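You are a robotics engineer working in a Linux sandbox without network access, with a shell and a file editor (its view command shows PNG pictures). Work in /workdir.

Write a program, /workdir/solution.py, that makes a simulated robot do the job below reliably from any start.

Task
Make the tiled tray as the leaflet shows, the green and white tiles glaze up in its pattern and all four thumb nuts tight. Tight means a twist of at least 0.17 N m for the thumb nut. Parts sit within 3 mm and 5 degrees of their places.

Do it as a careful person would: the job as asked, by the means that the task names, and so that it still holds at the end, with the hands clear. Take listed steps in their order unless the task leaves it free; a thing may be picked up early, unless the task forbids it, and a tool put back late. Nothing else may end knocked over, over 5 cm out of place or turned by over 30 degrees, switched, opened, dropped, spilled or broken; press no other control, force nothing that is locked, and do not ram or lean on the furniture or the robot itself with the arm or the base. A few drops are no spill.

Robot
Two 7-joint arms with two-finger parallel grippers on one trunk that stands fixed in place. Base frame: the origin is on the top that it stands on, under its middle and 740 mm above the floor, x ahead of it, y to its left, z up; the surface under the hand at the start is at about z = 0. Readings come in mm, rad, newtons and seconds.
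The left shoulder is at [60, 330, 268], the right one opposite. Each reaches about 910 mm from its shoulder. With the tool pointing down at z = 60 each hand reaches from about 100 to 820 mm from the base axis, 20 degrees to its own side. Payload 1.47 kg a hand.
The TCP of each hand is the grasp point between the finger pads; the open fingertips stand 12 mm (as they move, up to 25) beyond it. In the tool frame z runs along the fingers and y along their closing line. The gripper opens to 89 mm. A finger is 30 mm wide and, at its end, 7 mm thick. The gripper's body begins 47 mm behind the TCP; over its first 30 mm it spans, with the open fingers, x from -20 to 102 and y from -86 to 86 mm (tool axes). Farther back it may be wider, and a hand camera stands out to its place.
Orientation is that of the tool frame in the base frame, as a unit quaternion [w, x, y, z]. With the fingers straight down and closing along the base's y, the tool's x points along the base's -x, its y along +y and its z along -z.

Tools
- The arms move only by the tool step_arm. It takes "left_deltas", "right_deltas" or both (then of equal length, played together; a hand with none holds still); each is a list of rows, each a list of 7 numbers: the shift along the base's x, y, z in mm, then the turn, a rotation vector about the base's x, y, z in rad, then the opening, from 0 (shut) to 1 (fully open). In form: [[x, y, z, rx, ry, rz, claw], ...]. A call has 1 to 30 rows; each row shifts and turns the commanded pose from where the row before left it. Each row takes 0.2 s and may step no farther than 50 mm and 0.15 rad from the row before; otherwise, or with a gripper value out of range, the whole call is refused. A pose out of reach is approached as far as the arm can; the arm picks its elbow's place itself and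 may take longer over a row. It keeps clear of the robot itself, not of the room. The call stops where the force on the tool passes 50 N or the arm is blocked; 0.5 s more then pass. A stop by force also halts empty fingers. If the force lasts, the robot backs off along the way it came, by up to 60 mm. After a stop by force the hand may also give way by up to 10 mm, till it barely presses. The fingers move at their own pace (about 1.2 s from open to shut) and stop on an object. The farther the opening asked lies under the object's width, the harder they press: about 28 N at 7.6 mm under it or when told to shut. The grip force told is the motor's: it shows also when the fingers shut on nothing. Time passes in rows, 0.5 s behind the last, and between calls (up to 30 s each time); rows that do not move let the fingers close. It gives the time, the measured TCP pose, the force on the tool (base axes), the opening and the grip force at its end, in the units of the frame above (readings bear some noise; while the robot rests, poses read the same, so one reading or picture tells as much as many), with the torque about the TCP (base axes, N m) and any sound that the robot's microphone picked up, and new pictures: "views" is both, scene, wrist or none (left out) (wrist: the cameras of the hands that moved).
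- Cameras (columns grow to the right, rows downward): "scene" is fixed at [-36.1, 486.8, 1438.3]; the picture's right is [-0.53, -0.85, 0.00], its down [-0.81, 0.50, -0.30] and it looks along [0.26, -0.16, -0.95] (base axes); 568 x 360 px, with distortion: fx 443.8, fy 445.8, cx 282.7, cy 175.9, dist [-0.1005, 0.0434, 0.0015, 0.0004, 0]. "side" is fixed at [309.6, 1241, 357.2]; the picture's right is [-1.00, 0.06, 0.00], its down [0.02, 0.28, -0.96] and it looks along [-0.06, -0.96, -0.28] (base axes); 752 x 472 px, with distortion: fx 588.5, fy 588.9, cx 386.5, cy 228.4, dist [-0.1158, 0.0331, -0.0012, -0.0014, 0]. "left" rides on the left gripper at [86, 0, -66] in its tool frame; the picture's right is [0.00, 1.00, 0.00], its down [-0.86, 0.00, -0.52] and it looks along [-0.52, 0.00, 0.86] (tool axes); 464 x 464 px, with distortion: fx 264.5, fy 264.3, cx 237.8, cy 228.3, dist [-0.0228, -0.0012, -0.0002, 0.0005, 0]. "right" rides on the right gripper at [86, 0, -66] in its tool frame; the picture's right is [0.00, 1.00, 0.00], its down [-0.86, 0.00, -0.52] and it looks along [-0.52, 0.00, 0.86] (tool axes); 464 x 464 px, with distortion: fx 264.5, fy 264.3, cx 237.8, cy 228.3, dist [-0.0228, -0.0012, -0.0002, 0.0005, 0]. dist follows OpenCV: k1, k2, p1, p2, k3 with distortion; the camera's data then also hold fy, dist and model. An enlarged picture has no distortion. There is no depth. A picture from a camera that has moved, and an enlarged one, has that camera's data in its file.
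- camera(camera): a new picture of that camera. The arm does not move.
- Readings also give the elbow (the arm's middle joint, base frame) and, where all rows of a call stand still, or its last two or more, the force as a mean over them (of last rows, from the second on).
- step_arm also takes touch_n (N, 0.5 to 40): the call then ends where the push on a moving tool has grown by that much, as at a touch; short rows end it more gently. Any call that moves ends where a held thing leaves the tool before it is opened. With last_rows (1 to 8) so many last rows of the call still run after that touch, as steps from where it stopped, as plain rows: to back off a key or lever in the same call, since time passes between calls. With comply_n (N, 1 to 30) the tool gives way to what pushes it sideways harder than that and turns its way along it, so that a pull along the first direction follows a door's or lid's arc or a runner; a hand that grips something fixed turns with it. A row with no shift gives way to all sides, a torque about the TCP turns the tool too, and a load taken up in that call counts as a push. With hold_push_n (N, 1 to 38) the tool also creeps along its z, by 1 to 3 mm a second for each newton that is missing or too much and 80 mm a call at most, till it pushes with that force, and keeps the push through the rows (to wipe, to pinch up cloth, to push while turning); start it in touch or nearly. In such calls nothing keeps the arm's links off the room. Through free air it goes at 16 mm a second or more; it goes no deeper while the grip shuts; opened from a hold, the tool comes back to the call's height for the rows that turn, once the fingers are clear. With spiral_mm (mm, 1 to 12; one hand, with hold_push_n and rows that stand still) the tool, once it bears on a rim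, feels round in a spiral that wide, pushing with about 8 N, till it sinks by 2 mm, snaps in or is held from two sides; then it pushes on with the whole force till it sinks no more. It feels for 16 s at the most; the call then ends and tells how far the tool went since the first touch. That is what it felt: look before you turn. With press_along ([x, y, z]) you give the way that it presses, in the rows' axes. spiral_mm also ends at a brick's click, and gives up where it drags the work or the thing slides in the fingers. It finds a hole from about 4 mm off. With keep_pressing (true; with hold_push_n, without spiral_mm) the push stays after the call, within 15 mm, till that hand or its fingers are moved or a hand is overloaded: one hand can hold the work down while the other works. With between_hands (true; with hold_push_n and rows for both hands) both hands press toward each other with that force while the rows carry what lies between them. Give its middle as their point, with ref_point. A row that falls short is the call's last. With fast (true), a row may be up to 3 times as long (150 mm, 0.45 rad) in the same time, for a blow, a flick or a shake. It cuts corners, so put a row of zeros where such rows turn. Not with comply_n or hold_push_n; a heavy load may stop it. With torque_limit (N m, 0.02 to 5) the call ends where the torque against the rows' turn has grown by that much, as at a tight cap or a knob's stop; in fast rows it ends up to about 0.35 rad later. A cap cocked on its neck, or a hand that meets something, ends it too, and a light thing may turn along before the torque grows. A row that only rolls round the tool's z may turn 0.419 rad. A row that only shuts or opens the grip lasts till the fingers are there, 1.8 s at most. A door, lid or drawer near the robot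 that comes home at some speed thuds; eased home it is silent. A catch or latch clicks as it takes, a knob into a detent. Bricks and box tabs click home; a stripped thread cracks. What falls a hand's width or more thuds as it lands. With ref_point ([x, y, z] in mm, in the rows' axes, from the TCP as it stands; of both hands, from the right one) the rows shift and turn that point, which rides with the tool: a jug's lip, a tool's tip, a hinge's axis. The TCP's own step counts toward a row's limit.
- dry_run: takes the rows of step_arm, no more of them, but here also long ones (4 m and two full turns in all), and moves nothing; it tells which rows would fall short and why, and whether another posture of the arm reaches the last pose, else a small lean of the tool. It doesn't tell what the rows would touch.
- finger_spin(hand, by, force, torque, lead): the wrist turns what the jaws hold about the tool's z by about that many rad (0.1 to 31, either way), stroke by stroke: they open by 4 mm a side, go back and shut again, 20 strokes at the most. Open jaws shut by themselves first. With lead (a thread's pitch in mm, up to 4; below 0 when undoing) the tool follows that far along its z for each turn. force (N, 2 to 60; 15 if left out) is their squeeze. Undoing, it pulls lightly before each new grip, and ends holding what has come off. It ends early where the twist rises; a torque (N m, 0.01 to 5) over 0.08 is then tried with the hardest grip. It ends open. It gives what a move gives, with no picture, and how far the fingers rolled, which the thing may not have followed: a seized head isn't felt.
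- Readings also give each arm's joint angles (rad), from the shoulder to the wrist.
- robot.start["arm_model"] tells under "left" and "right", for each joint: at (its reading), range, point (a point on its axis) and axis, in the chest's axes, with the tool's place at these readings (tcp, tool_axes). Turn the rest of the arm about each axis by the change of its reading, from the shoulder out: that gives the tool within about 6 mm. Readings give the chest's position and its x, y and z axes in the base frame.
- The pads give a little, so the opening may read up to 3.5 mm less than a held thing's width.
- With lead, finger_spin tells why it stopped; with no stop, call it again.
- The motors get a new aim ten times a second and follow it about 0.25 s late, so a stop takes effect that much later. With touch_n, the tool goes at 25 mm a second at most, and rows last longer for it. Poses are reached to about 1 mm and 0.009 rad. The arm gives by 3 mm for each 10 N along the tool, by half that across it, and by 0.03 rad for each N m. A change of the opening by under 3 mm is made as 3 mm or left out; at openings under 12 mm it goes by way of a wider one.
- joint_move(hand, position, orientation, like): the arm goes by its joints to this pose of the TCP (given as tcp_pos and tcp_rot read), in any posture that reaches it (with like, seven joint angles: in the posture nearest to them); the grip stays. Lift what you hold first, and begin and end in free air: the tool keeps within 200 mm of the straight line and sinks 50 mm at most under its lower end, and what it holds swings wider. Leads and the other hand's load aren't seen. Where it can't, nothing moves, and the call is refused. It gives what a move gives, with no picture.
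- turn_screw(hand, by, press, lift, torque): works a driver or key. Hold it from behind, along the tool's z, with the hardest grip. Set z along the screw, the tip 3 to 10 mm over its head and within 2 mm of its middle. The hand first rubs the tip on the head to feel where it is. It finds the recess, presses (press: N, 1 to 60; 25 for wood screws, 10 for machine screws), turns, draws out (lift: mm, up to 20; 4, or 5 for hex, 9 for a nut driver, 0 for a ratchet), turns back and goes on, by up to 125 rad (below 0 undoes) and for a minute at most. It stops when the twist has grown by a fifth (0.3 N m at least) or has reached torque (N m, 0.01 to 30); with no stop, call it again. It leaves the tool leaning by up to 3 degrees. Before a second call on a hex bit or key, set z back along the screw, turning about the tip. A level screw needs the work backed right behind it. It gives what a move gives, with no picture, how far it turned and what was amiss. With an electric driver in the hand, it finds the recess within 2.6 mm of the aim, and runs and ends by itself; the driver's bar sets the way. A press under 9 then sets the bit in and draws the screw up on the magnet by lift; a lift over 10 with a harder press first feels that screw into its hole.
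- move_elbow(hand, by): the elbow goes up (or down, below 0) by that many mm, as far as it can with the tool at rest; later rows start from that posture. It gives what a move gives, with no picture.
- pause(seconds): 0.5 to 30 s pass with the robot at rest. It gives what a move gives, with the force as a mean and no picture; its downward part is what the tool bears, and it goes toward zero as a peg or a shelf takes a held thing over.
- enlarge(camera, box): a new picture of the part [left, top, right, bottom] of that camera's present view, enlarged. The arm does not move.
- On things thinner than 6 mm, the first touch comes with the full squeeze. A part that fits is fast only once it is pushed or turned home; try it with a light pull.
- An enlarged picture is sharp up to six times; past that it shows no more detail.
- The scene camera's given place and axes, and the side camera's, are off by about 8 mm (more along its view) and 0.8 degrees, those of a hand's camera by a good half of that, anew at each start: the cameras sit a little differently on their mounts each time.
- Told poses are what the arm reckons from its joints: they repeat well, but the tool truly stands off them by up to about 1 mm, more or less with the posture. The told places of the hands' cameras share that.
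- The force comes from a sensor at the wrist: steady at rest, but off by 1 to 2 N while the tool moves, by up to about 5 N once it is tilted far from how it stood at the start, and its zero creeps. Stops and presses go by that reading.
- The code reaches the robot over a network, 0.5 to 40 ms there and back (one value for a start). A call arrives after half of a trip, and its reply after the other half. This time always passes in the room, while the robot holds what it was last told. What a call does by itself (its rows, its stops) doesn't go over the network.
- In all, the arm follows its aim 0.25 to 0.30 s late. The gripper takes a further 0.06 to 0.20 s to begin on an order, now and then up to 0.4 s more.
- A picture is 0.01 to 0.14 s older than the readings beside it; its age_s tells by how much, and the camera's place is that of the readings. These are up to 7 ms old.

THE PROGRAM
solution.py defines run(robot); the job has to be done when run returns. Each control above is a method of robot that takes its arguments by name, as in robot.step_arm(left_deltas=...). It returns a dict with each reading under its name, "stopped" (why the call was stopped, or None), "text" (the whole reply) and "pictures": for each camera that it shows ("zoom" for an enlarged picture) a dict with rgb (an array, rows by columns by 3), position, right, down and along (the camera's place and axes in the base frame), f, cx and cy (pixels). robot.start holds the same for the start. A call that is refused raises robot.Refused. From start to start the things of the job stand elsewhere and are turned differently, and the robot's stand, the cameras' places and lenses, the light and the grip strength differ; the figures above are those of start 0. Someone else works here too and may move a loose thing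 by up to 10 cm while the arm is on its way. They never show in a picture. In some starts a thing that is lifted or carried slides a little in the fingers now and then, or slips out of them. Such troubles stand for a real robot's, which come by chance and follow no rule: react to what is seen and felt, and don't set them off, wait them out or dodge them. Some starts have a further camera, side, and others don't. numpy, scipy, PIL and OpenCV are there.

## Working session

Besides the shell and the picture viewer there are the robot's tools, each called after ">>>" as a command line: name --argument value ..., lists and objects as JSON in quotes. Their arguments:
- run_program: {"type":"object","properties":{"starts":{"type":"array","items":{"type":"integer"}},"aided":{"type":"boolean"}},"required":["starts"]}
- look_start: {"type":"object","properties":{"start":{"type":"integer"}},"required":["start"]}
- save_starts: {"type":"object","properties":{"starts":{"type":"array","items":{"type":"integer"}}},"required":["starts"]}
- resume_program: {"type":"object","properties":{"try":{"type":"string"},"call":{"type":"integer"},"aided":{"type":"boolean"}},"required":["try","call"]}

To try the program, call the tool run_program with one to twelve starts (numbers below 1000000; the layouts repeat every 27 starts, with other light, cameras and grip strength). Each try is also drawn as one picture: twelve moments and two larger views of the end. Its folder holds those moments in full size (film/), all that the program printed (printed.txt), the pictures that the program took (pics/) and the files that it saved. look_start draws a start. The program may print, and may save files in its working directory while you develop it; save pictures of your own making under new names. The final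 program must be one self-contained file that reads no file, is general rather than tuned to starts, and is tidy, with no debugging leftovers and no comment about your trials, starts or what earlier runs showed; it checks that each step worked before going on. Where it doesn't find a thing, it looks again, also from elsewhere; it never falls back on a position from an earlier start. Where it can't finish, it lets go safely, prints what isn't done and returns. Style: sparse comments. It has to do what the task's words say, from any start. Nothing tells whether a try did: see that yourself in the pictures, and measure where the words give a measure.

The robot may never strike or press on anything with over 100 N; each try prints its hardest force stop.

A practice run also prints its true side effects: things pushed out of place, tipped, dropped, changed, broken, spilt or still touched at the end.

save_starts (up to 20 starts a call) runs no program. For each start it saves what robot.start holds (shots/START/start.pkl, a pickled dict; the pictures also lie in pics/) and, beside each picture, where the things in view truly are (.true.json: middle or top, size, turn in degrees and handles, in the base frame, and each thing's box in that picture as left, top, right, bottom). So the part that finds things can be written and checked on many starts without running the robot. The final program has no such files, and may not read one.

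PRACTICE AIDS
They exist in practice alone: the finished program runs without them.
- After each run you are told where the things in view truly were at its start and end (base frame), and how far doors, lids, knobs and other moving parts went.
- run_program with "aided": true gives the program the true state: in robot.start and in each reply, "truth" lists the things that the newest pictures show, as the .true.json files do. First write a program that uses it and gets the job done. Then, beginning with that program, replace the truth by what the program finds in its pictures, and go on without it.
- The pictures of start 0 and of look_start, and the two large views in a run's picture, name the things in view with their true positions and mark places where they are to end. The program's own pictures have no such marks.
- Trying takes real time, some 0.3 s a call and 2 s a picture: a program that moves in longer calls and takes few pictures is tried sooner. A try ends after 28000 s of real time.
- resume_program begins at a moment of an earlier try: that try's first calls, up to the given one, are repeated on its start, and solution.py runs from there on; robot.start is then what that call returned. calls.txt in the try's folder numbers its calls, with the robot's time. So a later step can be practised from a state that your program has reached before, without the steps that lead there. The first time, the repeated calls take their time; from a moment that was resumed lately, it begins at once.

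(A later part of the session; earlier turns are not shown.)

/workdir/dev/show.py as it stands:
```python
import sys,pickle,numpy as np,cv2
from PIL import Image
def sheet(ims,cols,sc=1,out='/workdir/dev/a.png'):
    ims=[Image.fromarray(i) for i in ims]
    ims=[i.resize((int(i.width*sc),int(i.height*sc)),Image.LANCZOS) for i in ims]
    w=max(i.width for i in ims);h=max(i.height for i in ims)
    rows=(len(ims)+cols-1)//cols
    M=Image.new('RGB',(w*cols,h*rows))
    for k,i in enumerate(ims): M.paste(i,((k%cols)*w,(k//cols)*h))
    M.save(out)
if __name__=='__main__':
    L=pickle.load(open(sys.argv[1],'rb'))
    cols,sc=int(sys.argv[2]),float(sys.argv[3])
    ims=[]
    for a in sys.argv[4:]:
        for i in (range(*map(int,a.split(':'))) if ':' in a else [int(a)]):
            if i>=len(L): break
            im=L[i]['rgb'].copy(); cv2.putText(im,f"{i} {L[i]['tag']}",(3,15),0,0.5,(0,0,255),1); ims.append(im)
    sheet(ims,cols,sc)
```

```bash
cd /workdir; cut -c1-330 runs/011_start6/out.txt
```

```text
[[ 1.    0.    0.    5.61]
 [-0.    1.    0.    2.31]
 [-0.   -0.    1.   -4.66]
 [ 0.    0.    0.    1.  ]] 1.0 [[ -1.    -0.02   0.   316.82]
 [  0.02  -1.     0.     7.59]
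 [  0.     0.     1.     0.  ]
 [  0.     0.     0.     1.  ]]
Fit(support=np.float64(0.7692307692307693), share=np.float64(1.0), spread=np.float64(0.1951201386791237)) [ 431.49 -294.31    0.04]
down 23.2 z 31.4 err [ 0.11  0.41 -0.1   2.82 -0.24  0.09] 40.0 0.1 [-0.1  0.  -0.1] [ 0.   -0.02  0.01] None 
Fit(support=np.float64(0.7307692307692307), share=np.float64(1.0), spread=np.float64(0.1823517668822804)) [ 431.66 -294.74   -0.08]
held 24.6 z 31.4 err [ 0.11  0.41  0.    2.82 -0.24  0.09] 21.3 23.0 [ 0.3 -0.1  0. ] [0.   0.01 0.01] None 
grasp [-0.9   0.21 31.48]
Fit(support=np.float64(0.9478260869565217), share=np.float64(0.6018518518518519), spread=np.float64(0.16208408752222436)) [318.34   8.72  -0.2 ]
near 29.9 z 72.5 err [ 0.15  0.39  0.33  2.51  1.31 -0.16] 21.3 22.7 [ 0.1  0.  -0.5] [0.   0.   0.01] None 
small [0.3, 0, 0] 30.7 z 72.5 err [-0.15  0.09  0.13  2.51  1.31 -0.16] 21.3 23.1 [ 0.  -0.1 -0.4] [0.01 0.   0.01] None 
small [0.3, 0, 0] 31.4 z 72.5 err [-0.45  0.09  0.03  2.51  1.31 -0.16] 21.3 23.2 [ 0.3 -0.1 -0.5] [0.01 0.04 0.  ] None 
small [-0.3, 0, 0] 32.1 z 72.5 err [-0.15  0.09  0.03  2.51  1.31 -0.16] 21.3 22.1 [ 0.1  0.1 -0.4] [-0.01  0.01  0.  ] None 
small [0, 0.3, 0] 32.9 z 72.5 err [-0.15 -0.21  0.03  2.51  1.31 -0.16] 21.3 22.9 [-0.1  0.  -0.5] [ 0.   -0.03  0.  ] None 
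small [0, -0.3, 0] 33.6 z 72.5 err [-0.25  0.09  0.03  2.51  1.31 -0.16] 21.3 22.6 [-0.1  0.  -0.5] [ 0.   -0.02  0.  ] None 
small [-0.3, 0, 0] 34.3 z 72.5 err [ 0.15  0.09  0.03  2.51  1.31 -0.16] 21.3 23.0 [ 0.   0.  -0.4] [-0.01 -0.01  0.  ] None 
small [0, 0, 0] 35.0 z 72.5 err [ 0.15  0.09  0.03  2.51  1.31 -0.16] 21.3 22.7 [ 0.  -0.1 -0.4] [0.   0.   0.01] None 
small [0, 0, 0] 35.8 z 72.5 err [ 0.15  0.09  0.03  2.51  1.31 -0.16] 21.3 23.0 [ 0.1 -0.1 -0.5] [0.01 0.02 0.01] None 
TOUCH 0 0 [ 0.06 -0.17  1.17]
touch 39.4 z 67.3 err [-0.15 -0.11  0.    0.    0.   -0.16] 21.3 23.0 [-0.1  0.2  0.1] [-0.07  0.01  0.01] stopped in row 12 (right hand): the force on the tool changed by as much as was asked; the commanded pose now lies on the row's line, as far along as the tool got 
TOUCH 1 0 [ 1.28 -0.17  1.17]
touch 43.7 z 67.3 err [-0.33  0.02  0.    0.    0.   -0.16] 21.3 22.0 [-0.2  0.   0.3] [-0.08  0.02  0.02] stopped in row 12 (right hand): the force on the tool changed by as much as was asked; the commanded pose now lies on the row's line, as far along as the tool got 
TOUCH -1 0 [-0.69 -0.38  1.17]
touch 48.0 z 67.3 err [-0.47 -0.14  0.    0.    0.   -0.16] 21.3 22.6 [-0.2  0.1  0. ] [-0.07  0.03  0.01] stopped in row 12 (right hand): the force on the tool changed by as much as was asked; the commanded pose now lies on the row's line, as far along as the tool got 
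TOUCH 0 1 [0.31 1.24 1.07]
touch 52.0 z 67.4 err [-0.12  0.37  0.    0.    0.   -0.16] 21.3 23.2 [-0.5 -0.2  0.1] [-0.05 -0.01  0.01] stopped in row 10 (right hand): the force on the tool changed by as much as was asked; the commanded pose now lies on the row's line, as far along as the tool got 
TOUCH 0 -1 [ 0.65 -1.07  0.97]
touch 56.3 z 67.5 err [-0.58  0.31  0.    0.    0.   -0.16] 21.3 22.4 [0.  0.3 0.1] [-0.09  0.04  0.01] stopped in row 11 (right hand): the force on the tool changed by as much as was asked; the commanded pose now lies on the row's line, as far along as the tool got 
TOUCH 2 0 [ 2.94 -0.23  1.07]
touch 60.6 z 67.4 err [-0.91  0.35  0.    0.    0.   -0.16] 21.3 22.7 [-0.5 -0.1  0.1] [-0.04 -0.03  0.01] stopped in row 12 (right hand): the force on the tool changed by as much as was asked; the commanded pose now lies on the row's line, as far along as the tool got 
TOUCH -2 0 [-1.55 -0.03  0.97]
touch 64.8 z 67.5 err [-0.39  0.23  0.    0.    0.   -0.16] 21.3 22.7 [-0.2  0.1  0.2] [-0.05  0.02  0.02] stopped in row 11 (right hand): the force on the tool changed by as much as was asked; the commanded pose now lies on the row's line, as far along as the tool got 
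TOUCH 0 2 [0.11 2.35 1.27]
touch 69.0 z 67.2 err [ 0.11  0.35  0.    0.    0.   -0.16] 21.3 22.5 [-0.5  0.   0. ] [-0.03 -0.04  0.  ] stopped in row 11 (right hand): the force on the tool changed by as much as was asked; the commanded pose now lies on the row's line, as far along as the tool got 
TOUCH 0 -2 [ 0.61 -2.02  1.17]
touch 73.1 z 67.3 err [-0.51  0.33  0.    1.91 -0.6  -0.16] 21.3 22.0 [-0.6 -0.1 -0.1] [-0.03 -0.05  0.01] stopped in row 11 (right hand): the force on the tool changed by as much as was asked; the commanded pose now lies on the row's line, as far along as the tool got 
TOUCH 3 0 [3.76 0.42 1.27]
touch 77.4 z 67.2 err [-0.38  0.78  0.    1.91 -0.6  -0.16] 21.3 22.9 [-0.6 -0.2  0.1] [ 0.   -0.02  0.01] stopped in row 12 (right hand): the force on the tool changed by as much as was asked; the commanded pose now lies on the row's line, as far along as the tool got 
TOUCH 0 0 [0.37 0.1  1.17]
touch 81.7 z 67.3 err [-0.25  0.29  0.    0.    0.   -0.16] 21.3 22.7 [-0.3  0.1  0. ] [-0.07 -0.02  0.01] stopped in row 12 (right hand): the force on the tool changed by as much as was asked; the commanded pose now lies on the row's line, as far along as the tool got 
spiral 103.1 z 67.4 err [ -3.3    3.66  -5.     0.     0.   -60.88] 21.3 22.0 [-3.7 -0.9  5.9] [-0.07  0.02 -0.01] None 
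clock: 103.1
left_tcp_pos: [184.1, 523.6, 329.4]
left_tcp_rot: [0.001, 0.877, 0.48, 0.0]
left_contact_force: [-0.1, 0.2, 0.2]
left_mean force: [-0.04, 0.25, 0.2]
left_torque: [-0.02, -0.02, 0.0]
left_opening: 88.8
left_grasp_force: 0.1
left_joint angles: [-0.967, -0.862, -0.021, 2.431, -0.014, 1.573, 0.021]
left_elbow: [-48.0, 176.0, 498.9]
right_tcp_pos: [203.2, 102.7, 62.4]
right_tcp_rot: [0.0, 0.328, 0.945, 0.0]
right_contact_force: [-3.7, -0.9, 5.9]
right_mean force: [-0.21, -0.41, 4.57]
rig
SPIRAL [7.3  1.13 6.07]
up 103.8 z 84.4 err [ 1.2  -1.   -3.8  -2.55 -1.23 -2.55] 21.3 22.0 [ 0.   0.1 -2.7] [-0.03  0.02  0.  ] None 
Fit(support=np.float64(0.46875), share=np.float64(0.42105263157894735), spread=np.float64(0.47731120018722356)) [319.88   7.54  -0.21]
TOUCH [-1.67  0.83  5.95]
press 109.3 z 62.8 err [ 1.95 -0.08 -0.45  1.91 -0.6  -1.25] 21.3 21.9 [-0.1  0.4 -0.8] [-0.03 -0.04  0.01] None 
stroke 111.0 z 62.5 err [ 2.35 -0.48 -0.4   0.33 -1.97 -1.74] 21.3 22.1 [ 0.9 -1.4  0.9] [-0.02 -0.02 -0.01] None 
pull 111.8 z 64.0 err [ 1.65 -0.38 -1.9   0.33 -1.97  4.51] 21.3 21.5 [ 0.   0.  -1.9] [-0.03 -0.04  0.  ] None 
open 113.6 z 62.5 err [ 1.55 -0.48 -1.4   0.33 -1.97  2.53] 29.1 0.2 [-0.1  0.2  0.1] [-0.04 -0.02  0.01] None 
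shut 117.3 z 62.5 err [ 1.75 -0.18 -1.4   0.6   1.91  3.16] 21.6 17.8 [0. 0. 0.] [-0.03  0.    0.01] None 
stroke 119.4 z 62.1 err [ 1.85  0.02 -1.35  0.33 -1.97 -1.74] 21.6 17.1 [-0.8  0.7  0. ] [-0.05  0.    0.01] None 
pull 120.9 z 63.6 err [ 1.95 -0.58 -1.65  1.97  0.33  0.56] 21.6 17.6 [ 0.2 -0.1 -0.6] [ 0.02  0.05 -0.01] None 
open 123.6 z 62.1 err [ 1.75 -0.68 -1.75 -1.65 -2.3   2.53] 29.7 0.0 [-0.1  0.2  0. ] [-0.03 -0.01  0.01] None 
shut 126.5 z 62.1 err [ 1.55 -0.18 -1.55  3.81 -1.21  3.16] 21.6 16.9 [0.1 0.  0.2] [0.01 0.   0.01] None 
stroke 128.2 z 61.8 err [ 1.55 -0.18 -1.6   0.    0.    0.56] 21.6 17.5 [0.  0.3 0. ] [-0.01  0.01 -0.02] None 
pull 129.8 z 63.3 err [ 1.25 -0.58 -1.6   1.97  0.33  0.56] 21.6 17.3 [ 0.   0.  -0.2] [0.01 0.02 0.  ] None 
open 132.2 z 61.8 err [ 1.65 -0.28 -2.    0.    0.    0.56] 28.8 0.0 [-0.1  0.3 -0.1] [-0.05 -0.01  0.  ] None 
shut 135.7 z 61.8 err [ 1.25 -0.28 -1.9   1.3  -2.51  1.26] 22.1 17.1 [0.  0.1 0.1] [-0.01  0.    0.01] None 
stroke 137.4 z 61.4 err [ 1.55 -0.28 -1.95  2.3  -1.64 -1.74] 22.1 17.0 [ 0.2  0.5 -0.1] [-0.03 -0.03  0.  ] None 
pull 138.9 z 62.9 err [ 1.65 -0.58 -2.05  3.95  0.66  2.53] 22.1 17.5 [ 0.2 -0.1 -0.2] [0.02 0.04 0.  ] None 
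open 141.9 z 61.4 err [ 2.25  0.32 -1.55  2.3  -1.65  2.53] 28.8 0.0 [0. 0. 0.] [-0.01  0.    0.01] None 
shut 145.3 z 61.4 err [ 2.15  0.02 -1.65  0.    0.    3.16] 21.6 17.5 [ 0.   0.1 -0.2] [-0.01  0.    0.01] None 
double 154.9 z 61.4 err [ 1.05 -0.28 -2.25  1.3  -2.51  3.16] 21.3 17.8 [ 0.1  0.2 -0.1] [-0.03  0.    0.01] None 
double 163.4 z 61.4 err [ 1.25 -0.38 -2.35  3.81 -1.21 -3.16] 22.1 17.2 [ 0.  -0.1  0.1] [ 0.   -0.02  0.02] None 
double 172.2 z 61.4 err [ 1.45 -0.38 -2.25  1.3  -2.51 -1.25] 21.3 17.2 [ 0.1  0.2 -0.2] [-0.02  0.04  0.  ] None 
pull 173.0 z 62.9 err [ 1.55 -0.88 -2.75  1.91 -0.6  -1.25] 21.3 17.3 [ 0.1  0.  -2.1] [0.02 0.07 0.  ] None 
fs 181.2 z 61.4 err [    1.95    -0.58    -2.65     1.61    -3.1  -2203.71] 32.5 0.0 [ 0.   0.  -0.2] [0. 0. 0.] None 
up 183.2 z 208.8 err [-0.1  0.1  0.3  0.   0.   0. ] 16.5 0.1 [-0.1 -0.1 -0.1] [ 0.   -0.03  0.01] None 
short 186.3 z 200.0 err [-27.73 -54.12  -0.6   -1.05   1.7    2.79] 16.5 0.1 [-0.1  0.2 -0.2] [-0.04 -0.02  0.  ] None 
clock: 186.3
left_tcp_pos: [184.1, 523.6, 329.4]
left_tcp_rot: [0.001, 0.877, 0.48, 0.0]
left_contact_force: [-0.2, 0.0, 0.0]
left_torque: [0.01, -0.02, 0.01]
left_opening: 88.8
left_grasp_force: 0.1
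left_joint angles: [-0.967, -0.862, -0.021, 2.431, -0.014, 1.573, 0.021]
left_elbow: [-47.8, 176.1, 499.1]
right_tcp_pos: [376.9, 293.2, 199.4]
right_tcp_rot: [0.0, 0.852, 0.524, -0.001]
right_contact_force: [-0.1, 0.2, -0.2]
right_torque: [-0.04, -0.02, 0.0]
right_opening: 16.5
right_grasp_force: 0.1
right_joint angles: [1.1, 1.094, 0.007, 0.438, -0.005, 1.611, 0.0]
right_elbow: [189.0, -76.1, 35
['stopped', 'text', 'clock', 'left_tcp_pos', 'left_tcp_rot', 'left_contact_force', 'left_torque', 'left_opening', 'left_grasp_force', 'left_joint angles', 'left_elbow', 'right_tcp_pos', 'right_tcp_rot', 'right_contact_force', 'right_torque', 'right_opening', 'right_grasp_force', 'right_joint angles', 'right_elbow', 'right hand o
back 187.9 z 200.0 err [-27.94 -54.68  -0.8    0.     0.     1.08] 16.5 0.1 [ 0.   0.1 -0.2] [-0.02  0.    0.  ] None 
```

```bash
cd /workdir && for s in 12 19 22 13 16; do echo == $s; grep -E "^(TOUCH|SPIRAL|grasp|Fit)" runs/011_start$s/out.txt | sed 's/np.float64//g' | cut -c1-140 | tr '\n' ';'; echo; grep -E "^(pull|press|stroke|spiral)|left the" runs/011_start$s/out.txt | cut -c1-150; done; grep -n -i spiral runs/011_start6/calls.txt | cut -c1-600; tail -3 runs/011_start6/calls.txt | cut -c1-500
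```

```text
== 12
Fit(support=(0.5769230769230769), share=(1.0), spread=(0.25124153062578136)) [ 400.98 -243.15    0.01];Fit(support=(0.75), share=(1.0), spread=(0.1980782312537783)) [ 401.04 -243.74    0.04];grasp [-0.18 -0.19 31.56];Fit(support=(0.9787234042553191), share=(0.4224318951759666), spread=(0.17454569250307103)) [321.37 104.43  -0.05];TOUCH 0 0 [-0.26 -0.3   1.12];TOUCH 1 0 [1.19 0.06 1.12];TOUCH -1 0 [-0.87 -0.58  1.02];TOUCH 0 1 [-0.52  0.81  1.02];TOUCH 0 -1 [ 0.36 -0.81  1.12];TOUCH 2 0 [1.83 0.06 0.92];TOUCH -2 0 [-2.46 -0.32  0.72];TOUCH 0 2 [0.13 2.08 0.72];TOUCH 0 -2 [-0.43 -2.1   0.52];TOUCH 3 0 [2.68 0.15 0.62];TOUCH 0 0 [ 0.11 -0.48  0.42];SPIRAL [0.91 4.16 5.22];Fit(support=(0.9591836734693877), share=(0.3048128342245989), spread=(0.48084534830720654)) [318.37 104.34  -0.08];TOUCH [-0.61 -0.84  6.87];
spiral 102.5 z 68.1 err [ 3.85  2.23 -4.7  -0.67 -1.89  8.69] 21.1 22.9 [-2.3  1.8  4.7] [0.   0.08 0.02] None 
press 108.8 z 63.1 err [-0.19 -1.04 -2.47  3.75 -1.39  0.61] 21.6 22.9 [-0.1 -0.2 -0.2] [ 0.03 -0.01  0.01] None 
stroke 110.5 z 62.7 err [ 0.51 -0.04 -0.62  5.96  0.69 -8.05] 21.1 22.8 [-0.5 -0.6  4.3] [0.05 0.02 0.02] None 
pull 111.3 z 64.2 err [ 0.51 -0.34 -2.12  7.94  0.92 -6.06] 21.1 22.3 [0.4 1.1 2.6] [0.06 0.02 0.  ] None 
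stroke 118.1 z 62.4 err [ 0.61 -0.24 -2.47  1.99  0.23 -8.05] 16.5 0.0 [0.2 0.4 0.3] [0.03 0.02 0.01] None 
pull 118.8 z 63.9 err [ 0.31 -0.74 -2.67  1.99  0.23 -4.07] 16.5 0.1 [0.5 0.2 0. ] [-0.03  0.07  0.01] None 
stroke 125.4 z 62.0 err [ 0.41 -0.54 -2.82 -0.46  3.97 -6.06] 15.6 0.0 [-0.1  0.1 -0.3] [-0.02 -0.01  0.01] None 
pull 126.2 z 63.5 err [ 0.61 -0.84 -3.52 -0.46  3.98 -1.86] 15.6 0.0 [ 0.1 -0.1 -0.3] [0.01 0.02 0.01] None 
stroke 132.6 z 61.7 err [ 0.31 -0.94 -3.47  2.68 -5.73 -6.06] 15.6 0.0 [ 0.3  0.  -0.5] [0.   0.04 0.01] None 
pull 133.3 z 63.2 err [ 0.31 -0.94 -3.97  2.45 -3.74  0.13] 15.6 0.1 [-0.1 -0.2 -0.5] [ 0.02 -0.02  0.01] None 
pull 163.9 z 63.2 err [ 0.11 -0.54 -2.97  0.7   1.88 -6.41] 15.6 0.0 [ 0.2  0.2 -0.2] [-0.03  0.03  0.  ] None 
== 19
Fit(support=(0.6923076923076923), share=(1.0), spread=(0.19617209791859688)) [ 363.73 -467.05    0.02];Fit(support=(0.7115384615384616), share=(1.0), spread=(0.15835467922504812)) [ 363.28 -467.31    0.39];grasp [-0.82 -0.45 30.81];Fit(support=(0.7075471698113207), share=(0.6852300909341417), spread=(0.1756947850610115)) [330.14 -11.76   0.23];TOUCH 0 0 [-0.12  0.08  1.11];TOUCH 1 0 [1.52 0.05 1.11];TOUCH -1 0 [-0.85  0.28  1.01];TOUCH 0 1 [0.29 0.91 1.11];TOUCH 0 -1 [ 0.05 -0.19  1.01];TOUCH 2 0 [ 2.4  -0.14  1.21];TOUCH -2 0 [-1.9   0.1   1.11];TOUCH 0 2 [-0.56  2.09  1.01];TOUCH 0 -2 [-0.03 -2.04  1.01];TOUCH 3 0 [2.72 0.75 1.31];TOUCH 0 0 [-0.45  0.47  1.21];SPIRAL [0.51 3.42 6.01];Fit(support=(0.2903225806451613), share=(0.5473684210526316), spread=(0.5093224968237509)) [335.09 -18.35   0.24];TOUCH [-0.96 -1.13  5.42];
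spiral 104.8 z 67.1 err [  3.69   1.43  -4.9    5.66  -1.99 -18.63] 21.4 24.3 [-1.1  2.5  3.4] [0.03 0.07 0.02] None 
press 112.9 z 62.4 err [ 0.21 -1.38  0.08 -3.24 -3.08  3.39] 21.4 23.8 [ 0.6  0.6 -1.2] [ 0.02 -0.03  0.02] None 
stroke 114.7 z 62.1 err [ 0.31 -1.88 -0.47  3.48  4.46 -2.25] 21.4 23.4 [-0.1 -1.5  0.2] [0.06 0.03 0.  ] None 
pull 115.4 z 63.6 err [ 0.21 -1.98 -1.87  3.48  4.46 -0.27] 21.4 23.8 [ 0.4  0.  -2.1] [0.07 0.06 0.  ] None 
stroke 122.6 z 61.7 err [ 1.01 -1.58 -1.02  5.71  2.72 -0.27] 21.1 16.2 [ 0.1  0.7 -0.3] [-0.03  0.06 -0.01] None 
pull 123.5 z 63.2 err [ 0.81 -1.98 -2.42  5.47  4.7   1.96] 21.1 15.5 [ 0.2  0.3 -0.1] [-0.02  0.07 -0.02] None 
stroke 131.0 z 61.4 err [ 0.31 -1.48 -1.07  1.74  2.23 -0.27] 21.4 16.5 [ 1.  -1.   0.5] [0.   0.03 0.  ] None 
pull 132.6 z 62.9 err [ 1.01 -1.68 -1.07  5.71  2.72  3.95] 21.4 16.3 [ 0.   0.2 -0.1] [ 0.09  0.1  -0.02] None 
stroke 140.5 z 61.0 err [ 1.11 -2.08 -1.92  3.24  6.45  1.96] 22.1 16.7 [-0.2 -0.2  0.1] [0.03 0.02 0.02] None 
pull 142.0 z 62.5 err [ 1.01 -1.38 -2.02  3.24  6.45  3.95] 22.1 16.7 [ 0.  -0.1 -0.2] [ 0.01  0.02 -0.03] None 
pull 176.0 z 62.5 err [ 0.71 -1.78 -2.82 -3.08  3.25  0.83] 22.1 16.8 [ 0.1  0.3 -2.2] [0.01 0.04 0.02] None 
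== 22
Fit(support=(1.0), share=(1.0), spread=(0.16616891658756547)) [ 401.47 -239.98    0.06];Fit(support=(0.75), share=(1.0), spread=(0.15453972347174802)) [ 401.44 -240.21   -0.6 ];grasp [-0.11  0.05 31.6 ];Fit(support=(0.9576271186440678), share=(0.5914090782511835), spread=(0.1622783324209337)) [333.52 -53.81  -0.13];TOUCH 0 0 [-0.19 -0.51  1.47];TOUCH 1 0 [ 0.55 -0.08  1.77];TOUCH -1 0 [-0.84  0.28  1.67];TOUCH 0 1 [-0.17  1.41  1.87];TOUCH 0 -1 [-0.07 -0.99  1.67];TOUCH 2 0 [2.3  0.17 1.67];TOUCH -2 0 [-1.86 -0.18  1.77];TOUCH 0 2 [-0.01  1.93  1.77];TOUCH 0 -2 [-0.15 -1.57  1.67];TOUCH 3 0 [ 3.   -0.39  1.57];TOUCH 0 0 [ 0.42 -0.23  1.97];SPIRAL [ 3.02 -1.32  4.97];Fit(support=(0.4090909090909091), share=(0.4473684210526316), spread=(0.6278737451142768)) [350.02 -51.72  -0.17];TOUCH [ 0.63 -0.67  5.08];
spiral 107.9 z 66.8 err [-1.24 -0.69 -3.2   3.1  -3.22 -9.56] 21.6 25.3 [-0.3 -1.5  7.6] [-0.04 -0.03 -0.02] None 
press 113.9 z 63.2 err [-0.81  0.01  0.42 -1.17  2.58  1.28] 21.6 25.1 [-0.7 -0.1 -0.6] [ 0.02 -0.08  0.  ] None 
stroke 116.1 z 62.8 err [-0.41 -0.09  0.27  3.75  2.43  1.52] 21.6 24.5 [ 0.1 -0.4 -0.1] [ 0.01 -0.03  0.  ] None 
pull 116.9 z 64.3 err [-0.61 -0.49 -1.13  3.75  2.43  3.51] 21.6 25.0 [-0.1 -0.1 -2.1] [ 0.03 -0.03  0.01] None 
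stroke 124.3 z 62.5 err [-0.71  0.21 -0.78  3.97  0.44  1.52] 21.2 21.4 [-0.3  0.1 -0.3] [ 0.02 -0.03  0.02] None 
pull 125.9 z 64.0 err [-0.81 -0.09 -0.88  3.75  2.43  1.52] 21.2 21.3 [-0.2 -0.2 -0.5] [ 0.06  0.03 -0.01] None 
stroke 134.2 z 62.1 err [-0.51 -0.09 -0.53  0.22 -1.99  1.52] 21.6 21.0 [ 0.3 -0.2  0. ] [ 0.   -0.04 -0.01] None 
pull 135.8 z 63.6 err [-0.41 -0.09 -0.83  1.99  0.22  3.51] 21.6 21.4 [-0.2 -0.1 -0.4] [ 0.04  0.01 -0.02] None 
stroke 143.9 z 61.8 err [-1.01  0.11 -1.48  5.96  0.66 -2.45] 22.1 21.4 [-0.4  0.6 -0.4] [-0.02 -0.03  0.03] None 
pull 145.5 z 63.3 err [-0.91 -0.29 -1.48  5.74  2.65 -0.47] 22.1 21.3 [-0.1 -0.3 -0.4] [ 0.04  0.02 -0.02] None 
pull 179.9 z 63.3 err [-0.81 -0.69 -2.78 -2.33  5.15  1.28] 21.2 21.1 [-0.1  0.1 -2.2] [ 0.   -0.02  0.02] None 
== 13
Fit(support=(1.0), share=(1.0), spread=(0.16904009838383557)) [ 423.45 -345.88    0.02];Fit(support=(0.75), share=(1.0), spread=(0.1579780261464231)) [ 423.42 -346.14   -0.79];grasp [ 0.18  0.23 32.29];Fit(support=(1.0), share=(0.5834586466165413), spread=(0.16002667593695308)) [ 358.14 -133.58   -0.51];TOUCH 0 0 [-0.22  0.15  1.25];TOUCH 1 0 [1.63 0.16 1.35];TOUCH -1 0 [-0.86  0.12  1.15];TOUCH 0 1 [0.44 1.38 1.15];TOUCH 0 -1 [-0.01 -0.86  1.05];TOUCH 2 0 [2.47 0.1  1.55];TOUCH -2 0 [-1.76  0.4   1.45];TOUCH 0 2 [0.23 2.38 1.15];TOUCH 0 -2 [ 0.19 -2.15  1.15];TOUCH 3 0 [3.61 0.16 1.15];TOUCH 0 0 [0.15 0.33 1.35];SPIRAL [ 4.27 -3.5   6.55];Fit(support=(0.4782608695652174), share=(0.45263157894736844), spread=(0.5903745748882321)) [ 374.49 -131.07   -0.53];TOUCH [1.37 0.91 6.87];
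spiral 104.6 z 67.4 err [-3.81 -0.96 -5.3  -7.12 -1.15  7.05] 21.8 21.1 [-1.6 -4.4  6.8] [ 0.06 -0.07 -0.01] None 
press 111.4 z 63.2 err [-0.15  1.64 -1.17  8.94  0.16  0.49] 21.8 21.3 [-0.3 -0.1  0.5] [-0.04  0.03  0.  ] None 
stroke 113.2 z 62.8 err [ 0.05  2.04 -1.22 -3.85 -6.1   1.53] 21.8 21.3 [-0.7  0.   0.1] [ 0.08 -0.03 -0.02] None 
pull 114.0 z 64.3 err [-0.45  1.14 -2.42 -3.85 -6.1   1.53] 21.8 21.1 [-0.6  0.2 -1.8] [ 0.01 -0.05  0.01] None 
stroke 121.9 z 62.5 err [-0.45  1.24 -2.27 -3.85 -6.1   1.53] 21.5 17.3 [-0.6 -1.1  0.4] [ 0.09 -0.07 -0.01] None 
pull 123.5 z 64.0 err [-0.25  2.04 -1.97 -3.85 -6.1   1.53] 21.5 18.3 [ 0.2 -0.7 -0.1] [ 0.07 -0.01 -0.02] None 
stroke 131.2 z 62.1 err [ 0.15  1.94 -1.62 -1.85 -6.05 -0.47] 21.1 17.9 [-1.5  2.5  2.8] [-0.06 -0.04  0.02] None 
pull 132.0 z 63.6 err [-0.05  1.44 -3.02 -3.85 -6.1  -2.47] 21.1 17.4 [-0.5  0.2  1.1] [ 0.02 -0.05  0.  ] None 
stroke 139.7 z 61.8 err [-0.55  1.64 -2.67 -3.85 -6.1  -2.47] 21.5 17.5 [-0.4 -0.7  0.3] [ 0.03 -0.06 -0.01] None 
pull 140.6 z 63.3 err [-0.65  1.44 -3.97 -5.79 -8.15 -0.47] 21.1 17.1 [-0.6 -0.5  0. ] [ 0.06 -0.1  -0.03] None 
pull 174.5 z 63.3 err [-0.75  1.54 -4.37  6.28 -0.78  2.3 ] 21.5 18.4 [-0.1 -0.2 -1.9] [ 0.04 -0.02  0.01] None 
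== 16
Fit(support=(0.9230769230769231), share=(1.0), spread=(0.1718665062516345)) [140.39   0.69   0.02];Fit(support=(0.75), share=(1.0), spread=(0.15637344722595675)) [140.66   0.5   -0.9 ];grasp [-0.9   0.16 32.  ];Fit(support=(0.8780487804878049), share=(0.3726483762597984), spread=(0.2157335218262533)) [226.53 142.35   0.09];TOUCH 0 0 [ 0.45 -0.28  2.33];TOUCH 1 0 [0.74 0.14 2.03];TOUCH -1 0 [-0.69  0.09  2.23];TOUCH 0 1 [-0.06  0.58  2.03];TOUCH 0 -1 [-0.15 -0.68  2.03];TOUCH 2 0 [ 2.64 -0.22  2.13];TOUCH -2 0 [-1.46  0.08  2.23];TOUCH 0 2 [-0.07  2.1   2.23];TOUCH 0 -2 [ 0.1  -2.41  2.33];TOUCH 3 0 [3.1  0.35 2.43];TOUCH 0 0 [ 0.06 -0.44  2.33];SPIRAL [ 3.7  -0.55  4.43];Fit(support=(0.5), share=(0.3172043010752688), spread=(0.46056410300986894)) [231.72 131.96   0.09];TOUCH [ 1.32 -0.09  3.74];
spiral 100.9 z 66.6 err [ -1.32  -0.05  -2.    -2.75  -3.53 -25.22] 21.1 25.4 [ 0.3 -3.8  7. ] [-0.03  0.   -0.02] None 
press 106.6 z 64.6 err [-1.35  0.54  0.4   4.72  3.12  8.29] 21.1 25.1 [-0.3  0.2 -1.6] [ 0.02 -0.02  0.01] None 
stroke 108.3 z 64.2 err [-1.25  0.84  0.25 -2.26 -6.85 12.2 ] 21.1 25.5 [ 0.8 -0.6 -0.1] [ 0.01 -0.03 -0.01] None 
pull 109.0 z 65.8 err [-1.35  0.64 -1.05 -2.26 -6.85 14.13] 21.1 25.1 [ 0.1  0.2 -2.3] [-0.02 -0.01 -0.01] None 
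stroke 116.4 z 63.9 err [-1.25  0.74 -1.1  -0.86 -4.39  9.73] 21.8 16.3 [-0.3  0.2 -0.5] [-0.04  0.07 -0.03] None 
pull 117.3 z 65.4 err [-1.25  0.24 -1.4  -3.33 -2.99 10.28] 21.8 16.9 [ 0.4  0.1 -0.4] [-0.04  0.09 -0.03] None 
stroke 124.9 z 63.6 err [-1.65  0.74 -1.35 -0.33 -6.31  9.73] 22.1 16.6 [-1.1 -0.1  0. ] [0.01 0.04 0.  ] None 
pull 125.8 z 65.1 err [-1.05  0.54 -1.35 -0.86 -4.39  9.73] 22.1 16.8 [ 0.5  0.3 -0.4] [-0.01  0.02 -0.03] None 
stroke 133.1 z 63.2 err [-1.05  0.54 -1.8   1.6  -5.78  5.88] 22.1 16.2 [ 0.   0.8 -0.5] [0.01 0.03 0.01] None 
pull 134.6 z 64.7 err [-1.45  1.14 -1.4  -0.86 -4.39  9.73] 22.1 17.1 [ 0.1 -0.1 -0.5] [-0.05  0.08 -0.02] None 
pull 169.3 z 64.7 err [-1.45  0.34 -1.8   5.12  5.08 10.25] 21.1 16.7 [-0.1  0.  -0.9] [-0.07  0.08 -0.02] None 
111 185.0 s joint_move
112 186.3 s step_arm
113 187.9 s step_arm
```

```bash
cd /workdir/dev && python3 - <<'E'
from tv import *
ims=[]
for s in (6,12,19,22):
    L=pickle.load(open(f'../runs/011_start{s}/log.pkl','rb'))
    for i in (6,8,9,10,12,16):
        im=cv2.resize(L[i]['rgb'][215:355,170:310],None,fx=2.2,fy=2.2,interpolation=cv2.INTER_CUBIC); cv2.putText(im,f"{s} {L[i]['tag']}",(3,15),0,.5,(0,0,255)); ims.append(im)
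sheet(ims,6)
E
```

```text
(no output)
```

View /workdir/dev/a.png

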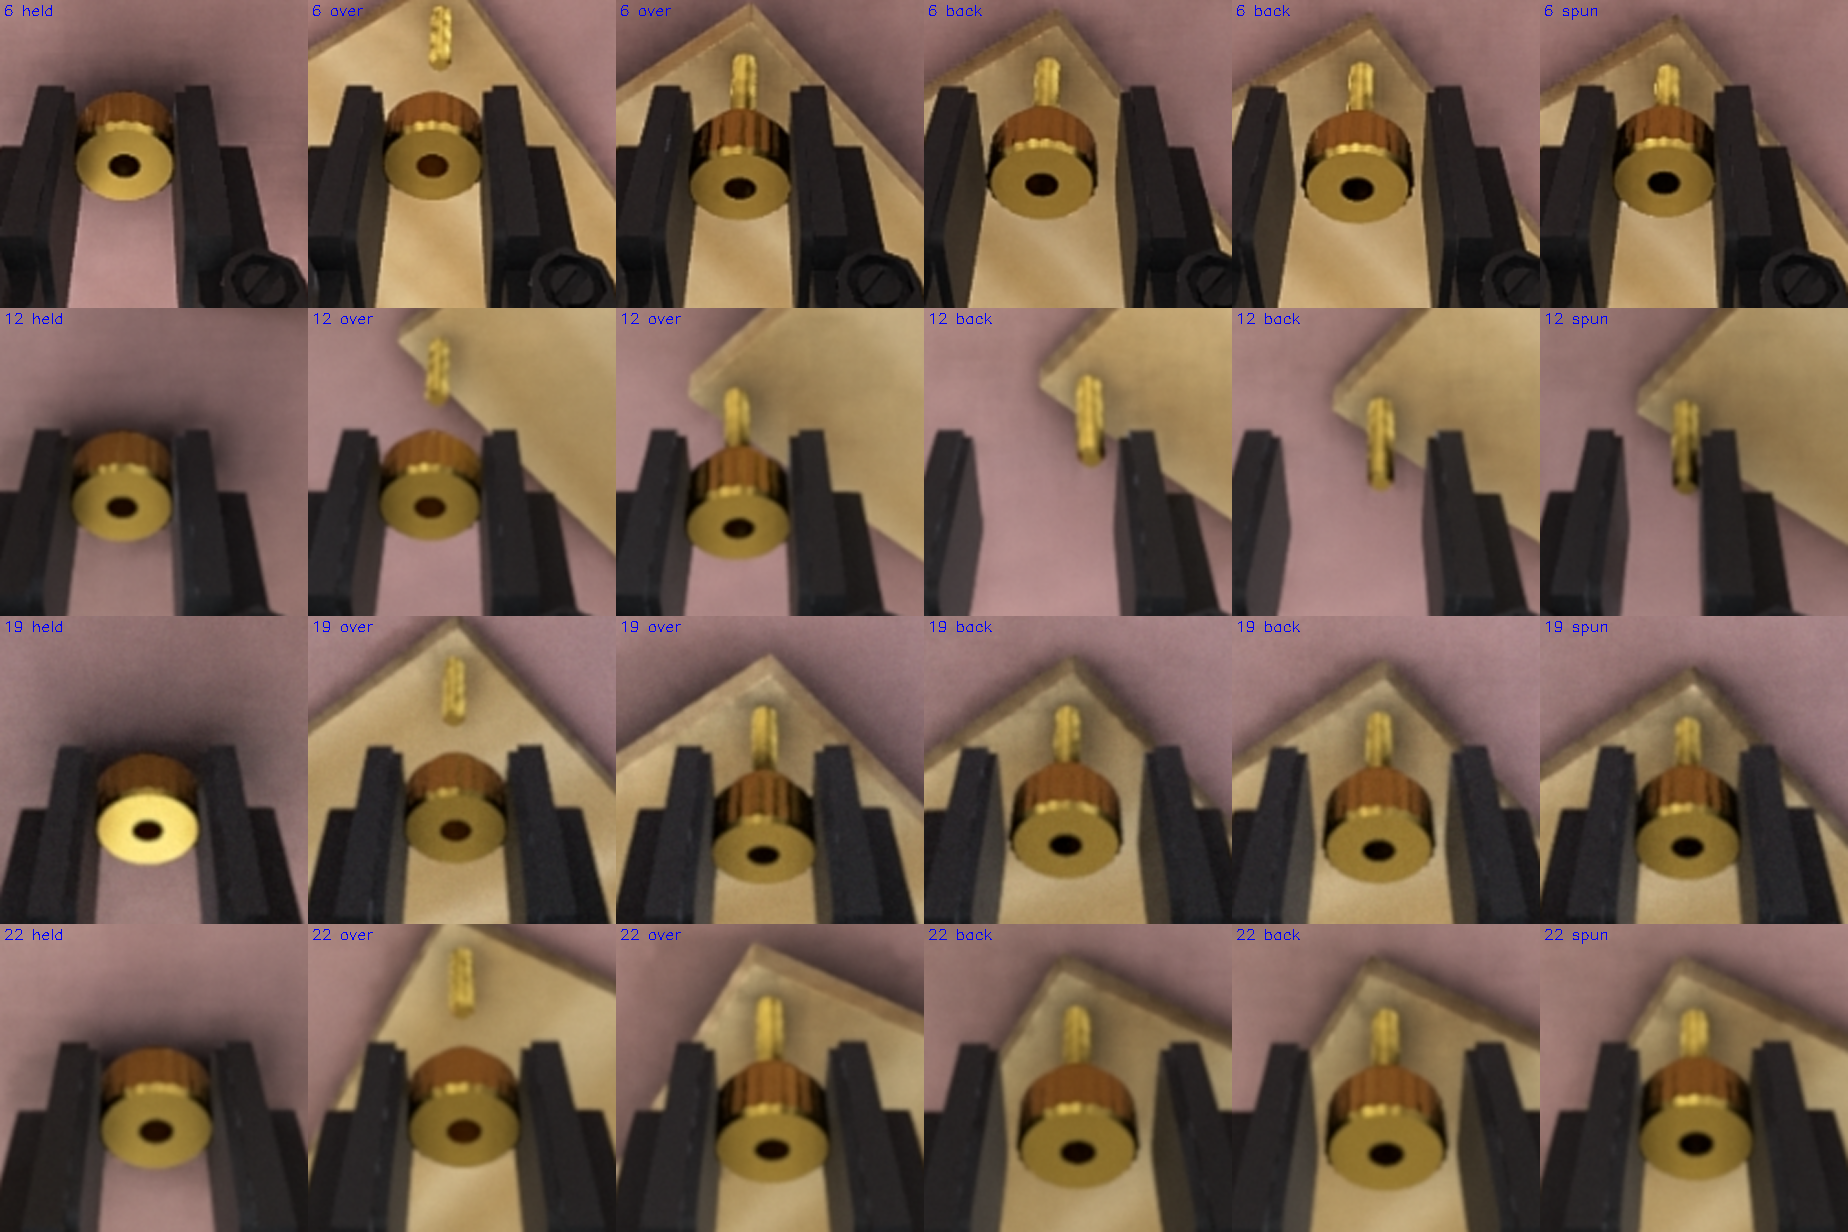

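```bash
cd /workdir/dev && python3 show.py ../runs/008_start13/log.pkl 3 1.35 26 29 38 47 52 62
```

```text
(no output)
```

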